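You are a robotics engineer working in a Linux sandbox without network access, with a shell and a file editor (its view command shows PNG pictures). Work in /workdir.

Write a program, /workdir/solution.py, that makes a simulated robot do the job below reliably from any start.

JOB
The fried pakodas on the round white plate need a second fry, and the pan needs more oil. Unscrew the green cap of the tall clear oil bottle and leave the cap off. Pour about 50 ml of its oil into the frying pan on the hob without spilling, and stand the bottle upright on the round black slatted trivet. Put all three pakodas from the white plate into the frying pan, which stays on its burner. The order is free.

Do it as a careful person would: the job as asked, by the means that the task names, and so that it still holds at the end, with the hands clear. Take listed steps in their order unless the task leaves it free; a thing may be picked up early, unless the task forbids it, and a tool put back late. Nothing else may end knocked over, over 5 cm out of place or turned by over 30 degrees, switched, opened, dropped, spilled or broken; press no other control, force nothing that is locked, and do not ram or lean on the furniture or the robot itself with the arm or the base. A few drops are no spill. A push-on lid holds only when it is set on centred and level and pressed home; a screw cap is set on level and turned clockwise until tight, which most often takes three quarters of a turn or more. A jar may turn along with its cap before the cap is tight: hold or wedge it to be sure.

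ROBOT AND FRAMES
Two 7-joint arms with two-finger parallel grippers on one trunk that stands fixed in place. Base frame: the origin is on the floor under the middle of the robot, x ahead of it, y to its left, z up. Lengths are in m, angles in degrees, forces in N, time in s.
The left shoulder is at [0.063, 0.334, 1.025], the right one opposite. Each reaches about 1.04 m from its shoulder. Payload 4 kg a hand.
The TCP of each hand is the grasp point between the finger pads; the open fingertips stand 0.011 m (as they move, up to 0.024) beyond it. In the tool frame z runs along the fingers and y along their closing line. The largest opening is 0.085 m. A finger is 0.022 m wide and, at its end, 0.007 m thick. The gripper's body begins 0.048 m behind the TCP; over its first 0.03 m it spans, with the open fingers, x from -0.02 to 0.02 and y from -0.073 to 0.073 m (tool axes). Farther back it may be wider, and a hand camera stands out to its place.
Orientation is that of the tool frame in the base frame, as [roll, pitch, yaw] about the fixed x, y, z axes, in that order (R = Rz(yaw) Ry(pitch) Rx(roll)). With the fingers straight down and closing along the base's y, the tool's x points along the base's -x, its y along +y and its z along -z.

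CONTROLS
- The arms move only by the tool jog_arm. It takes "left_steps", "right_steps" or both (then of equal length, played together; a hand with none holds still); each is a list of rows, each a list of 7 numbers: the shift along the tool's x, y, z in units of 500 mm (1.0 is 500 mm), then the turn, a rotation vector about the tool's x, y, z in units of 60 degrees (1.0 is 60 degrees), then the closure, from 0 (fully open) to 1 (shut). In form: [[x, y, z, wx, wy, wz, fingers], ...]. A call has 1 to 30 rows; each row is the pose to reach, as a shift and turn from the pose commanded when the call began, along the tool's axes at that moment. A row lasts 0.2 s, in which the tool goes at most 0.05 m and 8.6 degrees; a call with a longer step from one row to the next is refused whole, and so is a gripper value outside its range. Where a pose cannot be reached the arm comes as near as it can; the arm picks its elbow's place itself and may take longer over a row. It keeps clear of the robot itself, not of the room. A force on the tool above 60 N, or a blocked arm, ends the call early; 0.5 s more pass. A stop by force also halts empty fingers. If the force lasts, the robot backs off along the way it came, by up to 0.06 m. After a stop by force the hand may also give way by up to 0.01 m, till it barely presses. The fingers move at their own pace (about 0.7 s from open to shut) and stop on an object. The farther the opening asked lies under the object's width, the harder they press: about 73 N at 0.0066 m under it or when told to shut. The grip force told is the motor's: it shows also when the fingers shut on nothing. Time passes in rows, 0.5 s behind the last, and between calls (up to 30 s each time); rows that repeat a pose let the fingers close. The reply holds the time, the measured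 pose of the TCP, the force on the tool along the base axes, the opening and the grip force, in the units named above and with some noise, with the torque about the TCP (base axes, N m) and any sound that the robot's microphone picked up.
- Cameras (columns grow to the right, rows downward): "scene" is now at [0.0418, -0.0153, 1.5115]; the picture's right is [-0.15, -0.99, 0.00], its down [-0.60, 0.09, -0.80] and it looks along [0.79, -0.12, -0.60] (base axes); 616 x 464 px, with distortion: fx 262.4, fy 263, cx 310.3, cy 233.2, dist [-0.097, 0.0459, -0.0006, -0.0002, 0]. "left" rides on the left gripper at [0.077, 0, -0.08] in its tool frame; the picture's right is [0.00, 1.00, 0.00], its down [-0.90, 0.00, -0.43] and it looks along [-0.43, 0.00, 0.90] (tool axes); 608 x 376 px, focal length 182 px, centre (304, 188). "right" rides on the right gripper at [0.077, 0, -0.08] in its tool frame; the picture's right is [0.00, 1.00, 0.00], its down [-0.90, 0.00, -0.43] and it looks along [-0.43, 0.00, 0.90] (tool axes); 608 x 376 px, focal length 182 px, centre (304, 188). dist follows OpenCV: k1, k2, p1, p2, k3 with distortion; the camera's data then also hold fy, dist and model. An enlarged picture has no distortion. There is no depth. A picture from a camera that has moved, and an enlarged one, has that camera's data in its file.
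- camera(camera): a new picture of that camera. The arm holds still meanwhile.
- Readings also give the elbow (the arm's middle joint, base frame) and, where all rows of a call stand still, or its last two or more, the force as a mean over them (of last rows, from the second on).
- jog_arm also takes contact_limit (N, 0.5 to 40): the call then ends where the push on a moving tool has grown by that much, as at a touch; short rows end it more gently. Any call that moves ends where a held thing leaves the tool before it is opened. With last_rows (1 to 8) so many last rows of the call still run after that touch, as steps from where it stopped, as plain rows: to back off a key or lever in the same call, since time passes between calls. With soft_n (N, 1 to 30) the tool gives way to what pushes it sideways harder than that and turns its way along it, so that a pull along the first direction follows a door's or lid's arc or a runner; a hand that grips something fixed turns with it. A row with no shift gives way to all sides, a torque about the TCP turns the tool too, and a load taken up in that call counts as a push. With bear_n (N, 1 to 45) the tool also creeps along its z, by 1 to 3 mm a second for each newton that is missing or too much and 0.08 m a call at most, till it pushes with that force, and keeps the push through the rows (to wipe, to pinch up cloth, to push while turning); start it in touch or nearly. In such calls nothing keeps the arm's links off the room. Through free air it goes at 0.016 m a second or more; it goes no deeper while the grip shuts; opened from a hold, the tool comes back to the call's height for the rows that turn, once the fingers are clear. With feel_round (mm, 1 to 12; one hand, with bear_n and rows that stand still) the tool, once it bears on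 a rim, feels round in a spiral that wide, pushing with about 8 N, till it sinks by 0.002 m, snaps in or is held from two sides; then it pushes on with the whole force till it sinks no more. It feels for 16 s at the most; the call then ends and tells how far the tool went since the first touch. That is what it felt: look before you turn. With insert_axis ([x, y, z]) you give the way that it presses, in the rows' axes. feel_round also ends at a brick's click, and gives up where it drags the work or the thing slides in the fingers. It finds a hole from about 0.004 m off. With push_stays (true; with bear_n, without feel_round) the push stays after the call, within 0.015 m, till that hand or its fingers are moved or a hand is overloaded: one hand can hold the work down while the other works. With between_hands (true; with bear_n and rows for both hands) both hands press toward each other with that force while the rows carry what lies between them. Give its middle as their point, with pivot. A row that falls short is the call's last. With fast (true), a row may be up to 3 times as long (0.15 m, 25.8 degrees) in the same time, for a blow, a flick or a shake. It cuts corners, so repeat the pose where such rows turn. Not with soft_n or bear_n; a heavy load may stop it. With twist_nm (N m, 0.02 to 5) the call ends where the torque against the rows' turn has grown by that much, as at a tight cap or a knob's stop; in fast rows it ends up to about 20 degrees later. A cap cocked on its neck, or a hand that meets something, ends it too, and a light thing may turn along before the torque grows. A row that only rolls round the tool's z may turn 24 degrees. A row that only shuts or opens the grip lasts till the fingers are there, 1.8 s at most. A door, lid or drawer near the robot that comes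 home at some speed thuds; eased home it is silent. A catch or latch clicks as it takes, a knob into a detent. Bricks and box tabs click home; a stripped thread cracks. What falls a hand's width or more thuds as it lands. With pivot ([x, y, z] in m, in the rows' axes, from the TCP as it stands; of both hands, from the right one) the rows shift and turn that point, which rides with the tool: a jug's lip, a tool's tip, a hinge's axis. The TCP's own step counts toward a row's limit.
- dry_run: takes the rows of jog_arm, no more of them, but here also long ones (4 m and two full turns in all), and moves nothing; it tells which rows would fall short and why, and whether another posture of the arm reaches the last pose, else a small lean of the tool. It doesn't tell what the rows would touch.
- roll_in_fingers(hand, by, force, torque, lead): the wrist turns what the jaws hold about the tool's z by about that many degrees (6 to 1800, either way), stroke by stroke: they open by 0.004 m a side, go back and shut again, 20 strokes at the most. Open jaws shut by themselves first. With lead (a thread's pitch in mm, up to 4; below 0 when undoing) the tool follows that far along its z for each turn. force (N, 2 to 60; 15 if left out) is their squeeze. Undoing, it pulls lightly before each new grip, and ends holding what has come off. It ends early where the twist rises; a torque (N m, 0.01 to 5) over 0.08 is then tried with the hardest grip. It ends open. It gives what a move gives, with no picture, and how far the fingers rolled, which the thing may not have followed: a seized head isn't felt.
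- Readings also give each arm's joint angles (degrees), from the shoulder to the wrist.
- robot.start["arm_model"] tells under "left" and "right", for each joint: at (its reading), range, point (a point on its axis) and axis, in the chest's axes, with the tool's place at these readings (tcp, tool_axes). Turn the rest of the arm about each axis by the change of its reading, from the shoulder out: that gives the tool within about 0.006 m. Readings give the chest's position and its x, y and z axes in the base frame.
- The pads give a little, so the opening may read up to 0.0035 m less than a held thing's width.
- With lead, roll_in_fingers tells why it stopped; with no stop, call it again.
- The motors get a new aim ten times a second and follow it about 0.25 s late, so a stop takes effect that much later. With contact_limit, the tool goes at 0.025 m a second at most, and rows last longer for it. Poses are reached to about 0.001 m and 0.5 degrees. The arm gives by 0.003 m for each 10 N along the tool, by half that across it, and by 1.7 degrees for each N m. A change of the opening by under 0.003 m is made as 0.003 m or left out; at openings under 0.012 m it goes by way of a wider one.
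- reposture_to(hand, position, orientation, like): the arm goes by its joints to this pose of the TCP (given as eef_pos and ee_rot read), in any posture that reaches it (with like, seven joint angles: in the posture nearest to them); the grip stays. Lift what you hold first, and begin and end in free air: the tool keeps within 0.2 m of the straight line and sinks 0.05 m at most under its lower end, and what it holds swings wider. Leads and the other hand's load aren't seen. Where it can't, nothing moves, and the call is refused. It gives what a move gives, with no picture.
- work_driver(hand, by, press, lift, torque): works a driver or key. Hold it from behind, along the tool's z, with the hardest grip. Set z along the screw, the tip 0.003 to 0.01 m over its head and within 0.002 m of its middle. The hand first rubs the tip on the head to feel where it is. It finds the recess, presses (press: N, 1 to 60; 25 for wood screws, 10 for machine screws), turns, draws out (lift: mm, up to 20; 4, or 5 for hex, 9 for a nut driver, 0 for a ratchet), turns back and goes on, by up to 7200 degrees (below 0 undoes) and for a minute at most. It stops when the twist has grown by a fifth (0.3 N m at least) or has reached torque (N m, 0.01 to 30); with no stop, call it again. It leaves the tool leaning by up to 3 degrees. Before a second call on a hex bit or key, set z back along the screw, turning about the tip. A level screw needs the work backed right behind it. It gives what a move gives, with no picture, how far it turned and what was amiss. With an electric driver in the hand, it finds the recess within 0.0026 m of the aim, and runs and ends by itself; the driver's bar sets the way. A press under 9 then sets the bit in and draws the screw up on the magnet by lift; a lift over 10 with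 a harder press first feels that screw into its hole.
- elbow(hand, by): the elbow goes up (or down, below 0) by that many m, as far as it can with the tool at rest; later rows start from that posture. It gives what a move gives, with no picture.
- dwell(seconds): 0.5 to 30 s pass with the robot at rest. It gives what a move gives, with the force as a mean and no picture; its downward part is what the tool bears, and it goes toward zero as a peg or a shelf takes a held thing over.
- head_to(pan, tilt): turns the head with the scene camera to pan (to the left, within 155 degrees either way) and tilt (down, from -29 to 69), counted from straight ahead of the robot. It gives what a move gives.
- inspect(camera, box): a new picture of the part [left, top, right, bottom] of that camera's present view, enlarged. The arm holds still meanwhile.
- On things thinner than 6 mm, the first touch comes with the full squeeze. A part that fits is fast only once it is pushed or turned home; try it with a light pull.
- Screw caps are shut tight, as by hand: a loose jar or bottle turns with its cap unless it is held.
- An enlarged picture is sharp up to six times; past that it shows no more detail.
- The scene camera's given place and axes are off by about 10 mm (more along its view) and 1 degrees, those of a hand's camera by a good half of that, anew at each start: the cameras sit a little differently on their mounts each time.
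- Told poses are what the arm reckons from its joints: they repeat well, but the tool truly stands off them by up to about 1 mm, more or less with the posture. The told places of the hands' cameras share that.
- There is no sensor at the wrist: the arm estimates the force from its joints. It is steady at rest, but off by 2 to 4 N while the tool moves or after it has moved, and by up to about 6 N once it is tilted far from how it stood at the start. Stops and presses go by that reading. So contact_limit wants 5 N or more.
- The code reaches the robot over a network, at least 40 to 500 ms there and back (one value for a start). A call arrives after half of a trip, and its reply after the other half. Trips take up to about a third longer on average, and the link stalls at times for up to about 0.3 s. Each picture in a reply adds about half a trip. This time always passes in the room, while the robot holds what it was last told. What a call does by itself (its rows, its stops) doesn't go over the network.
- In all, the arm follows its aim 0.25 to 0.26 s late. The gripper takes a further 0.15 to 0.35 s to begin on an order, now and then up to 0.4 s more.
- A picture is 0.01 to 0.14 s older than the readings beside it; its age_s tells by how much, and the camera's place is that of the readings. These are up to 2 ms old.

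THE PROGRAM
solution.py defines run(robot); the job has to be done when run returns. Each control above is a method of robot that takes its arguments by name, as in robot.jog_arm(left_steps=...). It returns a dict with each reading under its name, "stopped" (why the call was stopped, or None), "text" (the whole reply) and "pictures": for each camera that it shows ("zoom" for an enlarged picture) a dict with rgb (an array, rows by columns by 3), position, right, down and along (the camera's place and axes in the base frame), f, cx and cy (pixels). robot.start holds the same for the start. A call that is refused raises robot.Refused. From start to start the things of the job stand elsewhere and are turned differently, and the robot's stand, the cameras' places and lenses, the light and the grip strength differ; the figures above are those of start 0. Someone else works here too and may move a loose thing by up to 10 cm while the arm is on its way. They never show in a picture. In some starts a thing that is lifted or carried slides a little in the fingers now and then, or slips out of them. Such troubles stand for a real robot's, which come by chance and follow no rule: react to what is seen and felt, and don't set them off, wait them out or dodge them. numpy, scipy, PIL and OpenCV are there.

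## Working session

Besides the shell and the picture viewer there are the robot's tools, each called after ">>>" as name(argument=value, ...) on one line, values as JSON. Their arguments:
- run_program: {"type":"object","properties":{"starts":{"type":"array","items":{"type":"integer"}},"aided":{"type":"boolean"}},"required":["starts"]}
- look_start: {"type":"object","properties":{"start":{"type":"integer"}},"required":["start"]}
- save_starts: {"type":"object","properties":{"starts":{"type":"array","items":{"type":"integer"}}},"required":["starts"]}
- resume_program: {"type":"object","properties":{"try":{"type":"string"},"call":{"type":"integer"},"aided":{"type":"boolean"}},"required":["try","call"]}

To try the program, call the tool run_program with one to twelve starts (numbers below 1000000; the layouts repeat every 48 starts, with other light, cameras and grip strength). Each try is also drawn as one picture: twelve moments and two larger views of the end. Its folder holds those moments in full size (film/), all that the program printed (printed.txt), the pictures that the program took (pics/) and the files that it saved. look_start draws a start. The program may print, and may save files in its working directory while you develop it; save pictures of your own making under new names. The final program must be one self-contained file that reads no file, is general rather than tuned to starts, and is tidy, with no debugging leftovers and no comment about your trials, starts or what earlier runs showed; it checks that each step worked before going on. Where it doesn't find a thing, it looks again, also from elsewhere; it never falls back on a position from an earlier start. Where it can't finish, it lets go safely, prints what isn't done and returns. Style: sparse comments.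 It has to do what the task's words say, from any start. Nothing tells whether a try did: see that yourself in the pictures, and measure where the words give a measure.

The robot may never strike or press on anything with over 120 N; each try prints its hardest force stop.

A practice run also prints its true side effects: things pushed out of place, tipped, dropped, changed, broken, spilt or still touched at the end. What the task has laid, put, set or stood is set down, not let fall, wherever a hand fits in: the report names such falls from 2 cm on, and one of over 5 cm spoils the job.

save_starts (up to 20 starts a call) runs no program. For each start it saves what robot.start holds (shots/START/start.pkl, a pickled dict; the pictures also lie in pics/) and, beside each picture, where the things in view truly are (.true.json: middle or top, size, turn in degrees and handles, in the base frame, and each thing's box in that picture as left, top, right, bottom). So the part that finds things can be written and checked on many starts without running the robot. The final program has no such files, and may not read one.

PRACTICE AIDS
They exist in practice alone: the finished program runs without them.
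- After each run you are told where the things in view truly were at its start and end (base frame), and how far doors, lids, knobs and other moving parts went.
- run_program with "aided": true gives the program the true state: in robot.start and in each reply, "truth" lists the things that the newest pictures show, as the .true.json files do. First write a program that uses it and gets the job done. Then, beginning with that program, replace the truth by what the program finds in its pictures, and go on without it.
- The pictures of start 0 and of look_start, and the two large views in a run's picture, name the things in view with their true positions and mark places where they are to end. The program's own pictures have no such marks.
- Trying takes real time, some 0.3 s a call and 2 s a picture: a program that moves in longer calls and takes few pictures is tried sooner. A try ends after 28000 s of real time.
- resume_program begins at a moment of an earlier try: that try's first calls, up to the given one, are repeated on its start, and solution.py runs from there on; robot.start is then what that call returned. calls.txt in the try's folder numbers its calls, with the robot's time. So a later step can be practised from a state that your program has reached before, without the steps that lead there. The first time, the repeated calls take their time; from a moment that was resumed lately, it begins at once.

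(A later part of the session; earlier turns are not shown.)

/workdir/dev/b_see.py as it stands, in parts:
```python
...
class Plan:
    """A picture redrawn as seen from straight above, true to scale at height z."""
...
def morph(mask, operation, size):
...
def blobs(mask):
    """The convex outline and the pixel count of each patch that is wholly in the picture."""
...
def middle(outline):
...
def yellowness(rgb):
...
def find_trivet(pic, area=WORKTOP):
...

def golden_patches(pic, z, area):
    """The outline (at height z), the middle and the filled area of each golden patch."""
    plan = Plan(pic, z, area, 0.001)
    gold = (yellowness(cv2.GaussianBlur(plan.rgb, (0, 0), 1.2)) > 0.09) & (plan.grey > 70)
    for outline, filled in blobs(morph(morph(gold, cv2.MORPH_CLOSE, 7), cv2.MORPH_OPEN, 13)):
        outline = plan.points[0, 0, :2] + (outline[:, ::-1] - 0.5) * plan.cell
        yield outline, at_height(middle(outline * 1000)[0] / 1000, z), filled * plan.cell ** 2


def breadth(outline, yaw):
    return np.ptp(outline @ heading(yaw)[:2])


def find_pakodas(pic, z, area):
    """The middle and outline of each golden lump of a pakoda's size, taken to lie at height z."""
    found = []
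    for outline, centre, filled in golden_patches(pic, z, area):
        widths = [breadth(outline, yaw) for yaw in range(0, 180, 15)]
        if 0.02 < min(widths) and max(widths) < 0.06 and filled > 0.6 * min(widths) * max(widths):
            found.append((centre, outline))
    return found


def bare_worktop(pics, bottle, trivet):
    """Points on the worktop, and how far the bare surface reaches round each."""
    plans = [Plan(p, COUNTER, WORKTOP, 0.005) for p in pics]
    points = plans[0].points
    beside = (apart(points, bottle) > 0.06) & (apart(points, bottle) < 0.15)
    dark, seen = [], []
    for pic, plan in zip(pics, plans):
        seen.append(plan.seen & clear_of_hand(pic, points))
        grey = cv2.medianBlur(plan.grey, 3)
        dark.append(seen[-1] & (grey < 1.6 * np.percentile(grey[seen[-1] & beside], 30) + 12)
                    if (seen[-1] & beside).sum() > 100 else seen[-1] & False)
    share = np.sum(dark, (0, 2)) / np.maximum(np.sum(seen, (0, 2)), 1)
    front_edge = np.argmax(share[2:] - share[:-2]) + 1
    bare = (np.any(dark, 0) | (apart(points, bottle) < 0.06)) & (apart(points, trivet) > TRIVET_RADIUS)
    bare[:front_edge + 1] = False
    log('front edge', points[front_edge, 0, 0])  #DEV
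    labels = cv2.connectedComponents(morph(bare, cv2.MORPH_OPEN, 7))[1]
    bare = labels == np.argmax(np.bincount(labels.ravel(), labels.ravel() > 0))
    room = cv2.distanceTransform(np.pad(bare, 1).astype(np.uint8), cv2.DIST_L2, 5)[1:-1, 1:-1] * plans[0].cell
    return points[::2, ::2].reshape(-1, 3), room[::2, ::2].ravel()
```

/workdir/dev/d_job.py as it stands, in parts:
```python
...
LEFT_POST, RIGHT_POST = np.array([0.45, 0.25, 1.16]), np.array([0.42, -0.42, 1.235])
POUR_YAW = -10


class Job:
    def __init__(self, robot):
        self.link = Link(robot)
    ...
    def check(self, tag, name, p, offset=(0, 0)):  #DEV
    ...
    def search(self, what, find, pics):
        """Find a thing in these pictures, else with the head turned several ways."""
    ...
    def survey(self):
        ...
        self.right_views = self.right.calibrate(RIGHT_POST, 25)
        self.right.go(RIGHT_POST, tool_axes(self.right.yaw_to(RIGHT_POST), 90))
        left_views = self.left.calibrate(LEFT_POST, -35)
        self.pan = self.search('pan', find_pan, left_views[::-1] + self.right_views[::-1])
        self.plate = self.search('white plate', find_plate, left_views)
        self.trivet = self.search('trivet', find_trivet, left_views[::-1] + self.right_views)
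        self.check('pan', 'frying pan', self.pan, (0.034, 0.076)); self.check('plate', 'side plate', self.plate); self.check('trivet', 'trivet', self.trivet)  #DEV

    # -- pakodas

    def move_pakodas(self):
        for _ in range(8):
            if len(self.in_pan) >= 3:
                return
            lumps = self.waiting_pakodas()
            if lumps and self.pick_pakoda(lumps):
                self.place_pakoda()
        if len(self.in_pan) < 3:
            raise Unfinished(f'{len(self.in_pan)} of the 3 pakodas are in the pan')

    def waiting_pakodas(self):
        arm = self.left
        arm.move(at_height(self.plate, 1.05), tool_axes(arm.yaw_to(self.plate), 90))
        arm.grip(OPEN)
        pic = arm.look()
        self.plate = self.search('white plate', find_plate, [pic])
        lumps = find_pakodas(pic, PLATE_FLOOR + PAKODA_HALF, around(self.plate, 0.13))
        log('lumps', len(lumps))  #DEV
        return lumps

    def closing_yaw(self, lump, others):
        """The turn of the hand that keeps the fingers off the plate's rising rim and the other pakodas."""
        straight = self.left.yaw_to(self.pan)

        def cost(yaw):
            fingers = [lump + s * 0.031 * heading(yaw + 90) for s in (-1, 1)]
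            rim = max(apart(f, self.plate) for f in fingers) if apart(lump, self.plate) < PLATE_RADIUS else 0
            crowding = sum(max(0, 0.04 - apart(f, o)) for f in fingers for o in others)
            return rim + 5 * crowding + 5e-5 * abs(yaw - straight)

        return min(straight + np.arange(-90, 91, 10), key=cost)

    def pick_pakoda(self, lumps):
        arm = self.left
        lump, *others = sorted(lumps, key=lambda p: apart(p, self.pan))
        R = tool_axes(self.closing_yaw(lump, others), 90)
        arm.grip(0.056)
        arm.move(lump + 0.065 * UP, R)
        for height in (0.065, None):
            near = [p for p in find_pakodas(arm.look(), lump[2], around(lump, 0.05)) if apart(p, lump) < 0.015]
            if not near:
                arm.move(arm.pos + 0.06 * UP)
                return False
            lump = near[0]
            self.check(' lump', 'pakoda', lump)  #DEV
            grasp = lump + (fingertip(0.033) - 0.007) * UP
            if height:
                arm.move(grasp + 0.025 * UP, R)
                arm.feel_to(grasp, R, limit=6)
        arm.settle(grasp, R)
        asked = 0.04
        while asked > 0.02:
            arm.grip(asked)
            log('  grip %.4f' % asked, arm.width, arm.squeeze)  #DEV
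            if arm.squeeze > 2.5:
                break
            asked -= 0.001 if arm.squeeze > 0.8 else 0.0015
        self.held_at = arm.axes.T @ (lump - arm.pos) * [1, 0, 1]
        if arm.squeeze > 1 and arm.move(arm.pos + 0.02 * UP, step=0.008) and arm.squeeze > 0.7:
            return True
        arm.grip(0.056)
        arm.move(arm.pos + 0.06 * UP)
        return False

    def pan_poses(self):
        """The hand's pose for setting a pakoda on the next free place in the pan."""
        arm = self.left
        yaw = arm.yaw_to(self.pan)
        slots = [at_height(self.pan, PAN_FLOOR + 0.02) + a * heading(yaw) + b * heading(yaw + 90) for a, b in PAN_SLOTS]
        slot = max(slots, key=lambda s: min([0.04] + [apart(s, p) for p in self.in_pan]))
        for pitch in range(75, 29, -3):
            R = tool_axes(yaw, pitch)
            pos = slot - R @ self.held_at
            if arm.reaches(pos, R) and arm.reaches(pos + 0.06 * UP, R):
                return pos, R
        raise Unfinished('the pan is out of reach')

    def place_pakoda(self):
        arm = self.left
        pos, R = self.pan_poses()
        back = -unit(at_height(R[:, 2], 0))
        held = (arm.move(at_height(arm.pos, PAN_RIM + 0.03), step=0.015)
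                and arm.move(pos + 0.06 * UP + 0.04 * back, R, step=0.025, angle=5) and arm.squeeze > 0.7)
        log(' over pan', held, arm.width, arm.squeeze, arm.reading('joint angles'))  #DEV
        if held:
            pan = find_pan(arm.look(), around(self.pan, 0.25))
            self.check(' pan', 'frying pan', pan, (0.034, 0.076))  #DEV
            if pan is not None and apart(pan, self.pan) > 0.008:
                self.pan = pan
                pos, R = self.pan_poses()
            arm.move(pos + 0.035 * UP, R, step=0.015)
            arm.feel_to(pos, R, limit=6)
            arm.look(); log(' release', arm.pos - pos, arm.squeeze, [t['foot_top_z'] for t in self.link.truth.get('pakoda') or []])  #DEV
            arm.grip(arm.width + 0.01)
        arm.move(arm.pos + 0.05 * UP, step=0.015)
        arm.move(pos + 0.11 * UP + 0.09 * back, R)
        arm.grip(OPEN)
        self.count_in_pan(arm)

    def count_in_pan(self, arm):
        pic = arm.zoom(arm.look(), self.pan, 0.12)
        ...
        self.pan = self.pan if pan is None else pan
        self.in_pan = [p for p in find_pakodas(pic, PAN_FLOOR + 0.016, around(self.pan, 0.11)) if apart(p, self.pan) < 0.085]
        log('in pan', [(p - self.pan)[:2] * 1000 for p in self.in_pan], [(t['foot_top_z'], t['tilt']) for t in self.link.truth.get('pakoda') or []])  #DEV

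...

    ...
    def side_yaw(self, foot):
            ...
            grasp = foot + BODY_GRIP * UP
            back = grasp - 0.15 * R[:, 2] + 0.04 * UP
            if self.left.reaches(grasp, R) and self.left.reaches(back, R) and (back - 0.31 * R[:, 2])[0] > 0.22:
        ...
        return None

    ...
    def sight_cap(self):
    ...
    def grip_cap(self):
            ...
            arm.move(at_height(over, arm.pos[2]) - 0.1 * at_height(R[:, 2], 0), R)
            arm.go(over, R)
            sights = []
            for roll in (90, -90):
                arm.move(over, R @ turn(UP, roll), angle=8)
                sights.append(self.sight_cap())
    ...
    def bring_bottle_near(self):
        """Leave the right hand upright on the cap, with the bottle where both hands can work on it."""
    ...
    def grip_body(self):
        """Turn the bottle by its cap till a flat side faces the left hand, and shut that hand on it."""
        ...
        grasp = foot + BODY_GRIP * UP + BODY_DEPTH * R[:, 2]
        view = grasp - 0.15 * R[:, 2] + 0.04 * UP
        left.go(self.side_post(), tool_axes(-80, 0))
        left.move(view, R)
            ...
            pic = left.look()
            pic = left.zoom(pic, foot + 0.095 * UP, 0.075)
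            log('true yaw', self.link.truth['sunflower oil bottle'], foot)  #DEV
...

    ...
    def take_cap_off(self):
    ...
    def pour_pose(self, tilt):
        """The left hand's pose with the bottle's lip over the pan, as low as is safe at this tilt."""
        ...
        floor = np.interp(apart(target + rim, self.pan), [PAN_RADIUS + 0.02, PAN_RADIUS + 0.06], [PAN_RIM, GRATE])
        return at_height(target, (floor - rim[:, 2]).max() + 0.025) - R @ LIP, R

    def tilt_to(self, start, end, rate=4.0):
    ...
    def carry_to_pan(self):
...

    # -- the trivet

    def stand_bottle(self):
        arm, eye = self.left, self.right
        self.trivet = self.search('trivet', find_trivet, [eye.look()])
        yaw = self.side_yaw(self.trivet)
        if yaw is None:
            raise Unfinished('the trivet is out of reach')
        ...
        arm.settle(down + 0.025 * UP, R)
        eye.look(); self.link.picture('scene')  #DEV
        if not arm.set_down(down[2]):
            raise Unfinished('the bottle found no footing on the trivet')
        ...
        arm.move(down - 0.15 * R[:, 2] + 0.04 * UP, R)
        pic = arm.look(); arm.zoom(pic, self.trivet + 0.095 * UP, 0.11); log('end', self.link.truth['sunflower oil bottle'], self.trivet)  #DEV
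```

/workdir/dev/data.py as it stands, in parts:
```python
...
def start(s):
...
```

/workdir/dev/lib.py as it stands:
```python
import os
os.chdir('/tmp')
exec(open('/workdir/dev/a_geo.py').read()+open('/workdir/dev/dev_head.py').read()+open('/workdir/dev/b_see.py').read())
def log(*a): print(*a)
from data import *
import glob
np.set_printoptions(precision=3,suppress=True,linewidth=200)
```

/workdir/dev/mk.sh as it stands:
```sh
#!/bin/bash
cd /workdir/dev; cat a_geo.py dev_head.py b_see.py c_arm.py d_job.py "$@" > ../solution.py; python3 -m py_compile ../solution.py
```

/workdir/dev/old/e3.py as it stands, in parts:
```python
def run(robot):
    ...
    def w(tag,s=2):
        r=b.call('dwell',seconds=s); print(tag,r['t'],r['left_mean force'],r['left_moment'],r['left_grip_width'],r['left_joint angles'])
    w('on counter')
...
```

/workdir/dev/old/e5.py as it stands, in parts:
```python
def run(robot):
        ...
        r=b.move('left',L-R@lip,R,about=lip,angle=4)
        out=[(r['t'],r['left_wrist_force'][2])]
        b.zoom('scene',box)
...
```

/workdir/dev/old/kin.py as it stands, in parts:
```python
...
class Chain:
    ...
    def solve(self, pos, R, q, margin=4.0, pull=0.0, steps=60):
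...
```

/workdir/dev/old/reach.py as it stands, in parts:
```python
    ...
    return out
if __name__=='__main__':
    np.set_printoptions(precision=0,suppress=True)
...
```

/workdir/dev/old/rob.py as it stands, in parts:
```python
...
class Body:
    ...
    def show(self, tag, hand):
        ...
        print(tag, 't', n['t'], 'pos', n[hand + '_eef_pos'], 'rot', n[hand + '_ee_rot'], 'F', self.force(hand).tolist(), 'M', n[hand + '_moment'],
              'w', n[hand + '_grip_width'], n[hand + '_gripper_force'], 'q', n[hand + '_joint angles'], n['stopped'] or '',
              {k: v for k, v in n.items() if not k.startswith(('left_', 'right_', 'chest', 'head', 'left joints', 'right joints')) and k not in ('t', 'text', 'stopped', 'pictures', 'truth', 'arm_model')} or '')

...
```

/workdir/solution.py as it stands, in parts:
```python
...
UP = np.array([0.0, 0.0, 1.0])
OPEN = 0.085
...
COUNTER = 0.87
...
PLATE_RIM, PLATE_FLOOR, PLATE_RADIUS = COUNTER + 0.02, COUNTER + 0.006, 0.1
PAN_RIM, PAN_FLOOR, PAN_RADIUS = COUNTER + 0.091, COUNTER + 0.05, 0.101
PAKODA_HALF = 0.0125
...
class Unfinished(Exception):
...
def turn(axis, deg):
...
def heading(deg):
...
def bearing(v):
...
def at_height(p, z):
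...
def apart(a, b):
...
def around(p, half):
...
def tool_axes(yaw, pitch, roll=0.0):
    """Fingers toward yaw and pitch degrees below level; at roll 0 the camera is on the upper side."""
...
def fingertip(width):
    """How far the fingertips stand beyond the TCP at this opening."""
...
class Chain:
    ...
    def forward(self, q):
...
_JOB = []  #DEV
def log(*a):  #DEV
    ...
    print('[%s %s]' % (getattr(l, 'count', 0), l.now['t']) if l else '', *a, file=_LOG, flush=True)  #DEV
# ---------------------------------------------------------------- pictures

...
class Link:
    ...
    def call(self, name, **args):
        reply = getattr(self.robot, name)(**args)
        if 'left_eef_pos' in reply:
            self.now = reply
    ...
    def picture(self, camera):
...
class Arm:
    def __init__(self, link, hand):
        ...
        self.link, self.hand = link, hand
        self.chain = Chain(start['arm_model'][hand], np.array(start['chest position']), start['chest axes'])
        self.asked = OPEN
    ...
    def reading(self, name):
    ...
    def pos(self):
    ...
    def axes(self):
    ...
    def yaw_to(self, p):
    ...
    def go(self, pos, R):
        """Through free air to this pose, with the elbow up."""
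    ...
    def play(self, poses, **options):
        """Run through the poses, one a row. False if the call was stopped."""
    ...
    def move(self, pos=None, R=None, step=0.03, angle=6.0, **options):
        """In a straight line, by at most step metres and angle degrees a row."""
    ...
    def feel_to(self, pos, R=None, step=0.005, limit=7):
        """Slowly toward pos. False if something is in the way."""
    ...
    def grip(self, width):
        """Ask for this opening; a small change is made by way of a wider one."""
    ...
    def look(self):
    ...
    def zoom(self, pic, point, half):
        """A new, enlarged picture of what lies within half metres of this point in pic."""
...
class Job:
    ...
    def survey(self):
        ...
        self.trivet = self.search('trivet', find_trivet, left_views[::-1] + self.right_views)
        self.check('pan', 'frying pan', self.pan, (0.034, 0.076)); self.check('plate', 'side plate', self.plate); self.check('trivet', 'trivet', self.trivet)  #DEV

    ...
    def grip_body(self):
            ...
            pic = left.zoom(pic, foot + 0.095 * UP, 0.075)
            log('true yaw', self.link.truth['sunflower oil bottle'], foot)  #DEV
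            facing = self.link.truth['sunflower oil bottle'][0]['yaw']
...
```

View /workdir/pics/m.png

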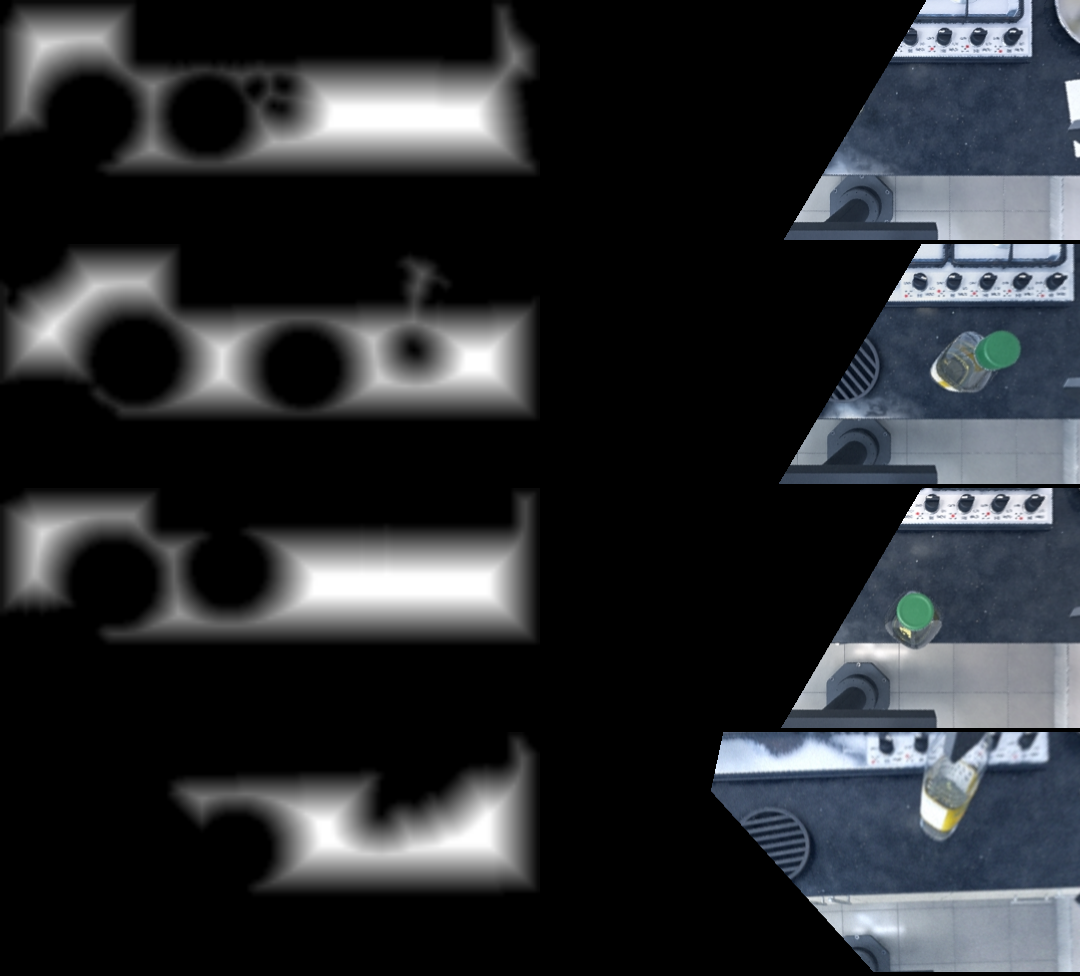

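```bash
cd /workdir/dev; python3 - <<'E'
s=open('b_see.py').read()
a=s.index('def golden_patches'); b=s.index('def breadth'); c=s.index('def find_pakodas'); d=s.index('def bare_worktop')
s=s[:a]+s[b:c]+'''def find_pakodas(pic, z, area):
    """The middle and outline of each golden lump of a pakoda's size, taken to lie at height z."""
    plan = Plan(pic, z, area, 0.001)
    gold = (yellowness(cv2.GaussianBlur(plan.rgb, (0, 0), 1.2)) > 0.09) & (plan.grey > 70)
    gold = morph(morph(gold, cv2.MORPH_CLOSE, 7), cv2.MORPH_OPEN, 13)
    nearest_core = cv2.distanceTransformWithLabels(1 - morph(gold, cv2.MORPH_ERODE, 25), cv2.DIST_L2, 3)[1]
    found = []
    for outline, filled in blobs(gold & (morph(nearest_core, cv2.MORPH_GRADIENT, 3) == 0)):
        outline = outline[:, ::-1] - 0.5
        widths = [breadth(outline, yaw) for yaw in range(0, 180, 15)]
        if 20 < min(widths) and max(widths) < 60 and filled > 0.55 * min(widths) * max(widths):
            origin = plan.points[0, 0]
            found.append((origin + np.r_[middle(outline)[0], 0] * plan.cell, origin[:2] + outline * plan.cell))
    return found


'''+s[d:]
open('b_see.py','w').write(s)

s=open('d_job.py').read()
a=s.index('    # -- pakodas'); b=s.index('    def pan_poses')
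s=s[:a]+'''    # -- pakodas

    def move_pakodas(self):
        for _ in range(9):
            lumps = self.pakodas_on_plate()
            if not lumps and len(self.in_pan) < 3:
                lumps = self.stray_pakodas()
            if not lumps:
                break
            if self.pick_pakoda(lumps):
                self.place_pakoda()
        if lumps or len(self.in_pan) < 3:
            raise Unfinished(f'{len(self.in_pan)} of the 3 pakodas are seen in the pan')

    def pakodas_on_plate(self):
        arm = self.left
        arm.move(at_height(self.plate, 1.05), tool_axes(arm.yaw_to(self.plate), 90), step=0.045, angle=8)
        pic = arm.look()
        self.plate = self.search('white plate', find_plate, [pic])
        lumps = [p for p, _ in find_pakodas(pic, PLATE_FLOOR + PAKODA_HALF, around(self.plate, 0.13))]
        log('lumps', len(lumps))  #DEV
        return [p for p in lumps if apart(p, self.plate) < PLATE_RADIUS]

    def stray_pakodas(self):
        """Pakodas that lie beside the way from the plate to the pan."""
        arm = self.left
        way = self.plate + np.linspace(0, 1, 20)[:, None] * (self.pan - self.plate)
        for p, pitch in ((way[0], 90), (way[8], 70)):
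            arm.move(at_height(p, 1.1), tool_axes(bearing(self.pan - self.plate), pitch))
            found = [p for p, _ in find_pakodas(arm.look(), COUNTER + PAKODA_HALF, around(way[8], 0.4))
                     if apart(way, p).min() < 0.22 and apart(p, self.pan) > PAN_RADIUS + 0.02]
            log('strays', found)  #DEV
            if found:
                return found
        self.count_in_pan(arm)
        return []

    def sight_pakoda(self, lump, within):
        found = [f for f in find_pakodas(self.left.look(), lump[2], around(lump, 0.07)) if apart(f[0], lump) < within]
        self.check(' sight', 'pakoda', found[0][0] if found else None)  #DEV
        return min(found, key=lambda f: apart(f[0], lump), default=None)

    def closing_yaw(self, lump, outlines, others):
        """The turn of the hand that shuts across the narrow side with the fingers clear of the other pakodas."""
        def cost(yaw):
            fingers = [lump + s * 0.028 * heading(yaw + 90) for s in (-1, 1)]
            crowding = sum(max(0, 0.033 - apart(f, o)) for f in fingers for o in others)
            return np.mean([breadth(o, yaw + a) for o in outlines for a in (80, 90, 100)]) + crowding

        return min(self.left.yaw_to(lump) + np.arange(-88, 89, 4), key=cost)

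    def pick_pakoda(self, lumps):
        arm = self.left
        lump, *others = sorted(lumps, key=lambda p: apart(p, self.pan))
        # Seen from straight above with the hand turned both ways, the camera's own offset cancels.
        sights = []
        for roll in (88, -88):
            R = tool_axes(arm.yaw_to(lump), 90, roll)
            arm.move(lump + 0.08 * UP - CAMERA_OFFSET * R[:, 0], R, angle=8.4)
            sights.append(self.sight_pakoda(lump, 0.025))
        if None in sights or apart(sights[0][0], sights[1][0]) > 0.02:
            return False
        (first, second), outlines = zip(*sights)
        lump = (first + second) / 2
        yaw = self.closing_yaw(lump, outlines, others)
        width = np.mean([breadth(o, yaw + 90) for o in outlines])
        self.check(' lump yaw %.0f width %.4f' % (yaw, width), 'pakoda', lump)  #DEV
        if self.reach_round(lump, tool_axes(yaw, 90), width) and self.pinch(width):
            self.held_at = arm.axes.T @ (lump - arm.pos) * [1, 0, 1]
            if arm.move(arm.pos + 0.012 * UP, step=0.005) and arm.squeeze > FIRM / 2:
                return True
            log(' lost', arm.width, arm.squeeze)  #DEV
        arm.grip(arm.width + 0.006)
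        arm.move(at_height(arm.pos, lump[2] + 0.07))
        arm.grip(OPEN)
        return False

    def reach_round(self, lump, R, width):
        """Lower the fingers on both sides of the pakoda, right down to what it lies on."""
        arm = self.left
        floor = lump[2] - PAKODA_HALF
        arm.asked = width + 0.02
        arm.move(lump + 0.042 * UP, R, angle=8.4)
        sight = self.sight_pakoda(lump, 0.012)
        if sight is None:
            return False
        arm.feel_to(at_height(lump, floor + 0.008 + fingertip(arm.asked)), R, step=0.003, limit=6)
        if self.sight_pakoda(sight[0], 0.007) is None:
            return False
        arm.asked = width + 0.008
        arm.feel_to(at_height(lump, floor - 0.003 + fingertip(arm.asked)), R, step=0.0012, limit=5)
        log(' touch %.4f' % (arm.pos[2] - fingertip(arm.width)), [apart(arm.pos + s * (arm.width / 2 + 0.004) * R[:, 1], self.plate) for s in (-1, 1)], arm.reading('wrist_force'), (arm.pos - lump) * 1000)  #DEV
        arm.move(at_height(lump, arm.pos[2] + 0.002), R)
        return arm.pos[2] - fingertip(arm.width) < lump[2]

    def pinch(self, width):
        """Shut in small steps, so as to hold the pakoda without crushing it."""
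        arm = self.left
        asked = width + 0.003
        while asked > 0.02:
            arm.grip(asked)
            log('  grip %.4f' % asked, arm.width, arm.squeeze)  #DEV
            if arm.squeeze >= FIRM:
                return True
            asked -= np.clip((FIRM + 1 - arm.squeeze) / 5000, 0.0004, 0.0012)
        return False

'''+s[b:]
s=s.replace("self.in_pan = [p for p in find_pakodas(","self.in_pan = [p for p, _ in find_pakodas(")
s=s.replace("""        arm.move(pos + 0.11 * UP + 0.09 * back, R)
        arm.grip(OPEN)
""","""        arm.asked = OPEN
        arm.move(pos + 0.11 * UP + 0.09 * back, R)
""")
s=s.replace("PAN_FLOOR + 0.02)","PAN_FLOOR + 0.019)")
s=s.replace("for roll in (90, -90):\n                arm.move(over, R @ turn(UP, roll), angle=8)","for roll in (88, -88):\n                arm.move(over, R @ turn(UP, roll), angle=8.4)")
s=s.replace("            arm.go(over, R)\n            last = self.sight_cap()","            arm.move(over, R, angle=8.4)\n            last = self.sight_cap()")
s=s.replace("view = grasp - 0.15 * R[:, 2] + 0.04 * UP\n        left.go","view = grasp - 0.12 * R[:, 2] + 0.07 * UP\n        left.go")
s=s.replace("back = grasp - 0.15 * R[:, 2] + 0.04 * UP","back = grasp - 0.12 * R[:, 2] + 0.07 * UP")
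s=s.replace("pic = left.zoom(pic, foot + 0.095 * UP, 0.075)","pic = left.zoom(pic, foot + 0.09 * UP, 0.075)")
s=s.replace("POUR_YAW = -10\n","POUR_YAW = -10\nCAMERA_OFFSET = 0.077\nFIRM = float(np.random.default_rng(list(__import__('os').urandom(4))).choice([3.5, 4.5, 5.5, 7, 9]))\nOIL_WANTED, OIL_WEIGHT = 50.0, 0.92 * 9.81e-3\n")
s=s.replace("(floor - rim[:, 2]).max() + 0.025)","(floor - rim[:, 2]).max() + np.interp(tilt, [0, 60], [0.055, 0.025]))")
a=s.index('    # -- the trivet')
s=s[:a]+'''    def weigh(self):
        """The time and the upward force on the resting left hand, in ml of oil."""
        reply = self.link.call('dwell', seconds=0.8)
        return reply['t'] - 0.9, reply['left_mean force'][2] / OIL_WEIGHT

    def pour(self):
        arm = self.left
        arm.zoom(arm.look(), arm.pos - 0.02 * UP + 0.02 * arm.axes[:, 2], 0.05)  #DEV
        tilt = 60
        self.tilt_to(0, tilt)
        arm.look(); self.right.zoom(self.right.look(), self.pan + 0.06 * UP, 0.16)  #DEV
        for d in (0, 1.3, 1.3, -2.6):  #DEV
            if d: arm.move(arm.pos, arm.axes @ turn(UP, d))  #DEV
            log('roll', d, np.degrees(np.arcsin(arm.axes[2, 0])), [np.round(self.weigh(), 1) for _ in range(2)], arm.reading('joint angles'), arm.reading('moment'))  #DEV
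        poured, flow, flowed_at = 0.0, 0.0, self.link.now['t']
        while tilt < 125:
            step = 3.0 if tilt < 77 and not poured else 1.3
            tilt += step
            arm.play([self.pour_pose(tilt)])
            stepped_at = self.link.now['t'] - 0.4
            before = poured + flow * (stepped_at - flowed_at)
            samples = [self.weigh()]
            while True:
                samples.append(self.weigh())
                t, ml = np.array(samples).T
                flow = max(np.polyfit(t[-4:], ml[-4:], 1)[0], 0)
                flowing = before > 8 or ml[-1] - ml[0] > 4.5
                total = before + ml[-1] - ml[0] + max(np.polyfit(t[:4], ml[:4], 1)[0], 0) * (t[0] - stepped_at)
                log('  tilt %.1f %.2f' % (tilt, np.degrees(np.arccos(arm.axes[2, 0]))), 't %.2f ml %.1f' % samples[-2], 't %.2f ml %.1f' % samples[-1], 'flow %.1f total %.1f' % (flow, total), arm.reading('moment'))  #DEV
                poured, flowed_at = (total if flowing else 0.0), t[-1]
                lag = 1.3 + (t[-1] - t[-2] - 1.3)
                if flowing and total + flow * (lag + 0.5 * (t[-1] - t[-2])) + 2 >= OIL_WANTED:
                    wait = np.clip(((OIL_WANTED - total) / max(flow, 0.5) - lag) / 0.2, 0, 10)
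                    poses = [(arm.pos, arm.axes)] * int(wait) + [self.pour_pose(tilt - 6 * i) for i in (1, 2, 3)]
                    arm.play(poses + [self.pour_pose(tilt - 21)])
                    log('stop', wait, total + flow * (lag + 0.2 * int(wait)))  #DEV
                    self.right.zoom(self.right.look(), self.pan + 0.06 * UP, 0.16)  #DEV
                    self.tilt_to(tilt - 21, 0, 6)
                    arm.zoom(arm.look(), arm.pos - 0.02 * UP + 0.02 * arm.axes[:, 2], 0.05)  #DEV
                    return
                if flow < (1.0 if not flowing else min(2.5, (OIL_WANTED - total) / 10)) or not flowing and len(samples) > 3:
                    break
        raise Unfinished('no oil comes')

'''+s[a:]
s=s.replace("        eye.look(); self.link.picture('scene')  #DEV\n","        self.check('hover trivet', 'trivet', find_trivet(eye.zoom(eye.look(), self.trivet, 0.17), around(self.trivet, 0.22)))  #DEV\n")
s=s.replace("        self.trivet = self.search('trivet', find_trivet, [eye.look()])\n        yaw =","        self.trivet = self.search('trivet', find_trivet, [eye.look()])\n        self.check('trivet', 'trivet', self.trivet)  #DEV\n        yaw =")
s=s.replace("pic = arm.look(); arm.zoom(pic, self.trivet + 0.095 * UP, 0.11); log(","arm.look(); eye.look(); log(")
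open('d_job.py','w').write(s)
E
cat > e9.py <<'E'


def run(robot):
    import traceback
    job = Job(robot); _JOB.append(job)
    log('FIRM', FIRM)
    job.survey()
    try:
        job.move_pakodas()
    except Exception:
        log(traceback.format_exc())
    job.left.go(LEFT_POST, tool_axes(-12, 90))
    job.bring_bottle_near()
    job.grip_body()
    job.take_cap_off()
    job.right.go(RIGHT_POST, tool_axes(35, 60))
    job.carry_to_pan()
    job.pour()
    job.stand_bottle()
E
./mk.sh e9.py; python3 t5.py | tail -18; python3 -m pyflakes ../solution.py 2>&1 | head
```

```text
30 [ 0.574 -0.466  1.006] [ 0.51  -0.044  0.888] 0.4
front edge 0.3950000000000002
028 [0.536 0.268 0.888] min 29.7 at 0 max 36.4 at 70
028 [0.536 0.189 0.888] min 29.7 at 0 max 36.3 at 75
028 [0.6   0.23  0.888] min 28.7 at 0 max 34.4 at 80
032 [0.535 0.27  0.888] min 32.4 at 15 max 36.4 at 70
032 [0.536 0.191 0.888] min 29.7 at 0 max 37.5 at 70
032 [0.601 0.232 0.888] min 28.7 at 0 max 34.5 at 75
035 [0.535 0.193 0.888] min 30.2 at -65 max 41.8 at 55
035 [0.599 0.233 0.888] min 32.9 at -20 max 34.7 at -70
069 [0.535 0.27  0.888] min 32.3 at -20 max 36.0 at 70
069 [0.536 0.191 0.888] min 29.7 at 0 max 37.0 at 70
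073 [0.532 0.27  0.888] min 32.6 at 10 max 36.4 at 70
073 [0.533 0.191 0.888] min 30.7 at 0 max 38.9 at 75
081 [0.535 0.27  0.888] min 32.5 at 15 max 36.3 at 75
081 [0.577 0.231 0.888] min 30.7 at 0 max 36.6 at 70
084 [0.533 0.267 0.888] min 24.6 at 85 max 37.7 at -15
084 [0.575 0.232 0.888] min 31.7 at 0 max 37.0 at 75
python3.13: No module named pyflakes
```

```bash
cd /workdir/dev; cat > mock.py <<'E'
import os,sys,traceback,numpy as np
os.environ['OMP_NUM_THREADS']='1'
os.chdir('/tmp'); sys.path.insert(0,'/workdir/dev')
from data import start
from scipy.spatial.transform import Rotation as Rot
class Refused(Exception): pass
# bottle model
g=np.arange(-0.039,0.0391,0.001); zz=np.arange(0.004,0.273,0.002)
X,Y,Z=np.meshgrid(g,g,zz,indexing='ij')
half=np.interp(Z,[0.185,0.245],[0.0385,0.0125]); rad=np.interp(Z,[0.185,0.21,0.245],[0.02,0.0277,0.0125])
ins=np.hypot(np.maximum(abs(X)-half+rad,0),np.maximum(abs(Y)-half+rad,0))<rad
Yi,Zi=Y[ins],Z[ins]
TS=np.arange(50,130,1.0)
VRET=np.array([(((Zi-0.273)*np.cos(np.radians(t))-(Yi-0.0125)*np.sin(np.radians(t)))<0).sum()*0.002 for t in TS])
VRET=np.convolve(np.pad(VRET,1,'reflect',reflect_type='odd'),[.25,.5,.25],'valid')
class Mock:
    Refused=Refused
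    def __init__(s,n,S,seed=0,V=None):
        s.rng=np.random.default_rng(n+1000*seed); s.S=S
        d,T=start(n); s.start=d; s.t=0; s.lat=s.rng.uniform(0.04,0.5); s.warn=[]
        c=lambda k:np.array(T[k][0]['centre'],float)
        s.pan=S['at_height'](c('frying pan')+[0.034,0.076,0],S['PAN_RIM']); s.plate=S['at_height'](s.pan+[-0.328,0.28,0],0.89)
        s.bottle=S['at_height'](c('sunflower oil bottle'),0.87); s.byaw=T['sunflower oil bottle'][0]['yaw']
        s.trivet=S['at_height'](c('trivet'),0.888) if 'trivet' in T else next(t for t in (S['find_trivet0'](d['pictures'][k]) for k in ('left','right','scene')) if t is not None)
        s.pak=[S['at_height'](s.plate+o,0.8885) for o in ([-.025,.04,0],[-.025,-.04,0],[.04,0,0])]
        s.ch={h:S['Chain'](d['arm_model'][h],np.array(d['chest position']),d['chest axes']) for h in ('left','right')}
        s.p={h:np.array(d[h+'_eef_pos']) for h in s.ch}; s.R={h:Rot.from_euler('xyz',d[h+'_ee_rot'],degrees=True).as_matrix() for h in s.ch}
        s.q={h:np.array(d[h+'_joint angles'],float) for h in s.ch}
        s.w={h:0.085 for h in s.ch}; s.f={h:0 for h in s.ch}; s.held={h:None for h in s.ch}
        s.capoff=False; s.cap=None; s.V=s.V0=V or s.rng.uniform(250,600); s.bias=0; s.drift=0; s.terr=0; s.calls=0; s.pics=0; s.tpour=None
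        s.k=s.rng.uniform(0.7,1.4); s.tiltlag=0
    def tick(s,dt):
        n=max(1,int(dt/0.05)); acc=[]
        for _ in range(n):
            if s.held['left'] and s.held['left'][0]=='bottle':
                tilt=np.degrees(np.arccos(s.R['left'][2,0]))+s.terr
                s.tiltlag+=(tilt-s.tiltlag)*min(1,dt/n/0.25)
                ex=s.V-np.interp(s.tiltlag,TS,VRET,left=1e4)
                if ex>0:
                    s.V-=s.k*6.6*(ex/55)**1.5*dt/n
                    s.tpour=s.tpour or s.t
            s.drift+=-s.drift*dt/n/60+s.rng.normal()*0.008*np.sqrt(dt/n); s.t+=dt/n
            acc.append((s.V0-s.V)*0.92*9.81e-3+s.bias+s.drift)
        return np.mean(acc)
    def reply(s,stopped=None,**k):
        s.calls+=1
        r=dict(t=round(s.t,1),stopped=stopped,text='',pictures={}); r.update(k)
        for h in s.ch:
            r.update({h+'_eef_pos':s.p[h].round(4).tolist(),h+'_ee_rot':Rot.from_matrix(s.R[h]).as_euler('xyz',degrees=True).round(2).tolist(),h+'_grip_width':s.w[h],h+'_gripper_force':s.f[h],h+'_joint angles':s.q[h].round(1).tolist(),h+'_wrist_force':[0,0,0],h+'_moment':[0,0,0]})
        r['truth']=[dict(name='sunflower oil bottle',centre=(s.bottle+[0,0,0.136]).tolist(),yaw=s.byaw)]
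        s.tick(s.lat*s.rng.uniform(1,1.5))
        return r
    def follow(s,h,p,R):
        ch=s.ch[h]; q=s.q[h].copy(); lo,hi=np.array(s.start['arm_model'][h]['range'],float).T
        for i in range(12):
            P,Q,pts,ax=ch.forward(q); miss=np.r_[p-P,0.3*Rot.from_matrix(R@Q.T).as_rotvec()]
            if np.linalg.norm(miss)<3e-4: break
            J=np.vstack([np.cross(ax,P-pts).T,0.3*ax.T]); q=np.clip(q+np.degrees(J.T@np.linalg.solve(J@J.T+1e-4*np.eye(6),miss)),lo,hi)
        if np.linalg.norm(miss)>2e-3 or np.abs(q-s.q[h]).max()>25 or (np.minimum(q-lo,hi-q)<1).any():
            f=[x.name for x in traceback.extract_stack() if 'solution' in x.filename]
            s.warn.append(('/'.join(f[1:-2]),h,p.round(2).tolist(),q.round().astype(int).tolist(),round(np.linalg.norm(miss),3)))
        s.q[h]=q; s.set(h,p,R)
    def set(s,h,p,R):
        k=s.held[h]
        if k:
            if k[0]=='pak': s.pak[k[1]]=p+R@k[2]
            elif k[0]=='cap' and s.capoff: s.cap=p+R@k[2]
            else:
                s.bottle=p+R@k[2]; s.byaw+=np.degrees(Rot.from_matrix(R@s.R[h].T).as_rotvec()[2])
        s.p[h],s.R[h]=p,R
    def grip(s,h,w):
        p,R=s.p[h],s.R[h]; obj=None
        for i,k in enumerate(s.pak):
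            if np.linalg.norm(k-p)<0.025: obj=('pak',i,R.T@(k-p)); size=0.032
        if np.linalg.norm(s.bottle+[0,0,0.28]-p)<0.02 and not s.capoff: obj=('cap',0,R.T@(s.bottle-p)); size=0.036
        if s.capoff and np.linalg.norm(s.cap-p)<0.03: obj=('cap',0,R.T@(s.cap-p)); size=0.036
        if s.held[h] and s.held[h][0]=='bottle' or np.linalg.norm(s.bottle+[0,0,0.1]-p)<0.02: obj=('bottle',0,R.T@(s.bottle-p)); size=0.075
        if obj and w<size: s.held[h]=obj; s.w[h]=size; s.f[h]=min(73,(size-w)*(4000 if obj[0]=='pak' else 11000))
        else: s.held[h]=None; s.w[h]=w; s.f[h]=0
    def floor(s,h,p):
        k=s.held[h]
        if k and (k[0]=='bottle' or k[0]=='cap' and not s.capoff):
            b=p+s.R[h]@k[2]; return b[2]<(0.888 if np.linalg.norm((b-s.trivet)[:2])<0.09 else 0.87)-0.0005
        return p[2]-0.0225<(0.878 if np.linalg.norm((p-s.plate)[:2])<0.1 else 0.87)
    def jog_arm(s,left_steps=None,right_steps=None,contact_limit=None,**k):
        h='left' if left_steps else 'right'; rows=np.array(left_steps or right_steps)
        assert 1<=len(rows)<=30 and np.isfinite(rows).all() and (0<=rows[:,6]).all() and (rows[:,6]<=1).all()
        p0,R0=s.p[h].copy(),s.R[h].copy(); a,A=p0,R0; poses=[]
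        for r in rows:
            p,R=p0+R0@r[:3]*0.5,R0@Rot.from_rotvec(r[3:6]*60,degrees=True).as_matrix()
            if np.linalg.norm(p-a)>0.05 or np.degrees(Rot.from_matrix(A.T@R).magnitude())>8.6: raise Refused('row too long %.3f %.1f'%(np.linalg.norm(p-a),np.degrees(Rot.from_matrix(A.T@R).magnitude())))
            a,A=p,R; poses.append((p,R,r[6]))
        stopped=None
        for p,R,c in poses:
            if s.floor(h,p):
                if not contact_limit: s.warn.append(('rammed',h,p))
                stopped='contact'; break
            dt=max(0.2,np.linalg.norm(p-s.p[h])/0.025 if contact_limit else 0)
            if np.linalg.norm(p-s.p[h])>1e-4: s.bias=s.rng.normal()*0.5; s.terr=s.rng.normal()*0.25
            s.follow(h,p,R); s.grip(h,0.085*(1-c)); s.tick(dt)
        s.tick(0.5)
        return s.reply(stopped)
    def reposture_to(s,hand,position,orientation,like):
        s.q[hand]=np.array(like); s.set(hand,np.array(position),Rot.from_euler('xyz',orientation,degrees=True).as_matrix()); s.tick(3.5); return s.reply()
    def pic(s,camera):
        s.pics+=1; p=dict(s.start['pictures'][camera]); p['hand']=camera
        if camera!='scene':
            R=s.R[camera]; p.update(position=s.p[camera]+R@[0.077,0,-0.08],right=R[:,1],down=R@[-.9,0,-.43],along=R@[-.43,0,.9])
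        return p
    def camera(s,camera): return s.reply(pictures={camera:s.pic(camera)})
    def inspect(s,camera,box):
        assert 0<=box[0]<box[2]<=616 and 0<=box[1]<box[3]<=464,box
        return s.reply(pictures={'zoom':s.pic(camera)})
    def head_to(s,pan,tilt): return s.reply()
    def dwell(s,seconds):
        m=s.tick(seconds); s.tick(0.5); return s.reply(**{'left_mean force':[0,0,round(m+s.rng.normal()*0.008,2)]})
    def roll_in_fingers(s,hand,**k):
        s.capoff=True; s.cap=s.bottle+[0,0,0.267]; s.held[hand]=('cap',0,s.R[hand].T@(s.cap-s.p[hand])); s.tick(40); return s.reply(text='it has come off its thread and is still held')
def one(n,seed=0,V=None):
    S={}; exec(compile(open('/workdir/solution.py').read(),'solution.py','exec'),S)
    S['find_trivet0']=S['find_trivet']; m=Mock(n,S,seed,V)
    ins=lambda p,a:a is None or a[0]<p[0]<a[1] and a[2]<p[1]<a[3]
    ell=np.c_[0.0155*np.cos(np.arange(0,6.3,.3)),0.018*np.sin(np.arange(0,6.3,.3))]
    def bare(pics,bottle,trivet):
        x,y=np.meshgrid(np.arange(0.2,0.8,0.01),np.arange(-0.8,0.55,0.01),indexing='ij'); P=np.c_[x.ravel(),y.ravel(),np.full(x.size,0.87)]
        return P,np.min([P[:,0]-(m.pan[0]-0.478),m.pan[0]-0.21-P[:,0],S['apart'](P,trivet)-0.09,S['apart'](P,m.plate)-0.1,P[:,1]+0.8],0)
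    S.update(find_pan=lambda *a,**k:m.pan.copy(),find_plate=lambda *a,**k:m.plate.copy(),find_trivet=lambda *a,**k:m.trivet.copy(),mount_error=lambda p:np.zeros(6),bare_worktop=bare,
      find_cap=lambda p,a=None:m.bottle+[0,0,0.276],find_pakodas=lambda p,z,a:[(S['at_height'](k,z),k[:2]+ell) for k in m.pak if ins(k,a)])
    if os.path.exists('/workdir/dev/mock_extra.py'): exec(open('/workdir/dev/mock_extra.py').read())
    err=''
    try: S['run'](m)
    except Exception: err=traceback.format_exc()[-420:]
    return n,m,err
def line(n):
    n,m,err=one(n)
    w={}
    for x in m.warn: w.setdefault(x[0],x)
    return '%d t %.0f after pour %.0f calls %d pics %d V0 %.0f poured %.1f inpan %d off %.3f %s %s'%(n,m.t,m.t-(m.tpour or m.t),m.calls,m.pics,m.V0,m.V0-m.V,sum(np.linalg.norm((k-m.pan)[:2])<0.07 for k in m.pak),np.linalg.norm(m.bottle-m.trivet),list(w.values()) or '',err)
if __name__=='__main__':
    import multiprocessing,warnings; warnings.simplefilter('ignore')
    if len(sys.argv)==1: print(dict(zip(TS[10:50:3].astype(int).tolist(),VRET[10:50:3].round().tolist())))
    with multiprocessing.Pool(2) as P:
        for l in P.imap(line,list(map(int,sys.argv[1:])) or range(48)): print(l,flush=True)
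E
time python3 mock.py 30 8
```

```text
30 t 527 after pour 0 calls 333 pics 70 V0 400 poured 0.0 inpan 3 off 0.541 [('bring_bottle_near/grip_cap/move', 'right', [0.57, -0.46, 1.24], [-15, 33, 1, 25, -1, 117, 1], np.float64(0.0))] Traceback (most recent call last):
  File "/workdir/dev/mock.py", line 131, in one
    try: S['run'](m)
         ~~~~~~~~^^^
  File "solution.py", line 1004, in run
    job.pour()
    ~~~~~~~~^^
  File "solution.py", line 961, in pour
    raise Unfinished('no oil comes')
Unfinished: no oil comes

8 t 508 after pour 0 calls 308 pics 60 V0 596 poured 0.0 inpan 3 off 0.490  Traceback (most recent call last):
  File "/workdir/dev/mock.py", line 131, in one
    try: S['run'](m)
         ~~~~~~~~^^^
  File "solution.py", line 1004, in run
    job.pour()
    ~~~~~~~~^^
  File "solution.py", line 961, in pour
    raise Unfinished('no oil comes')
Unfinished: no oil comes

real	0m1.504s
user	0m2.399s
sys	0m0.123s
```

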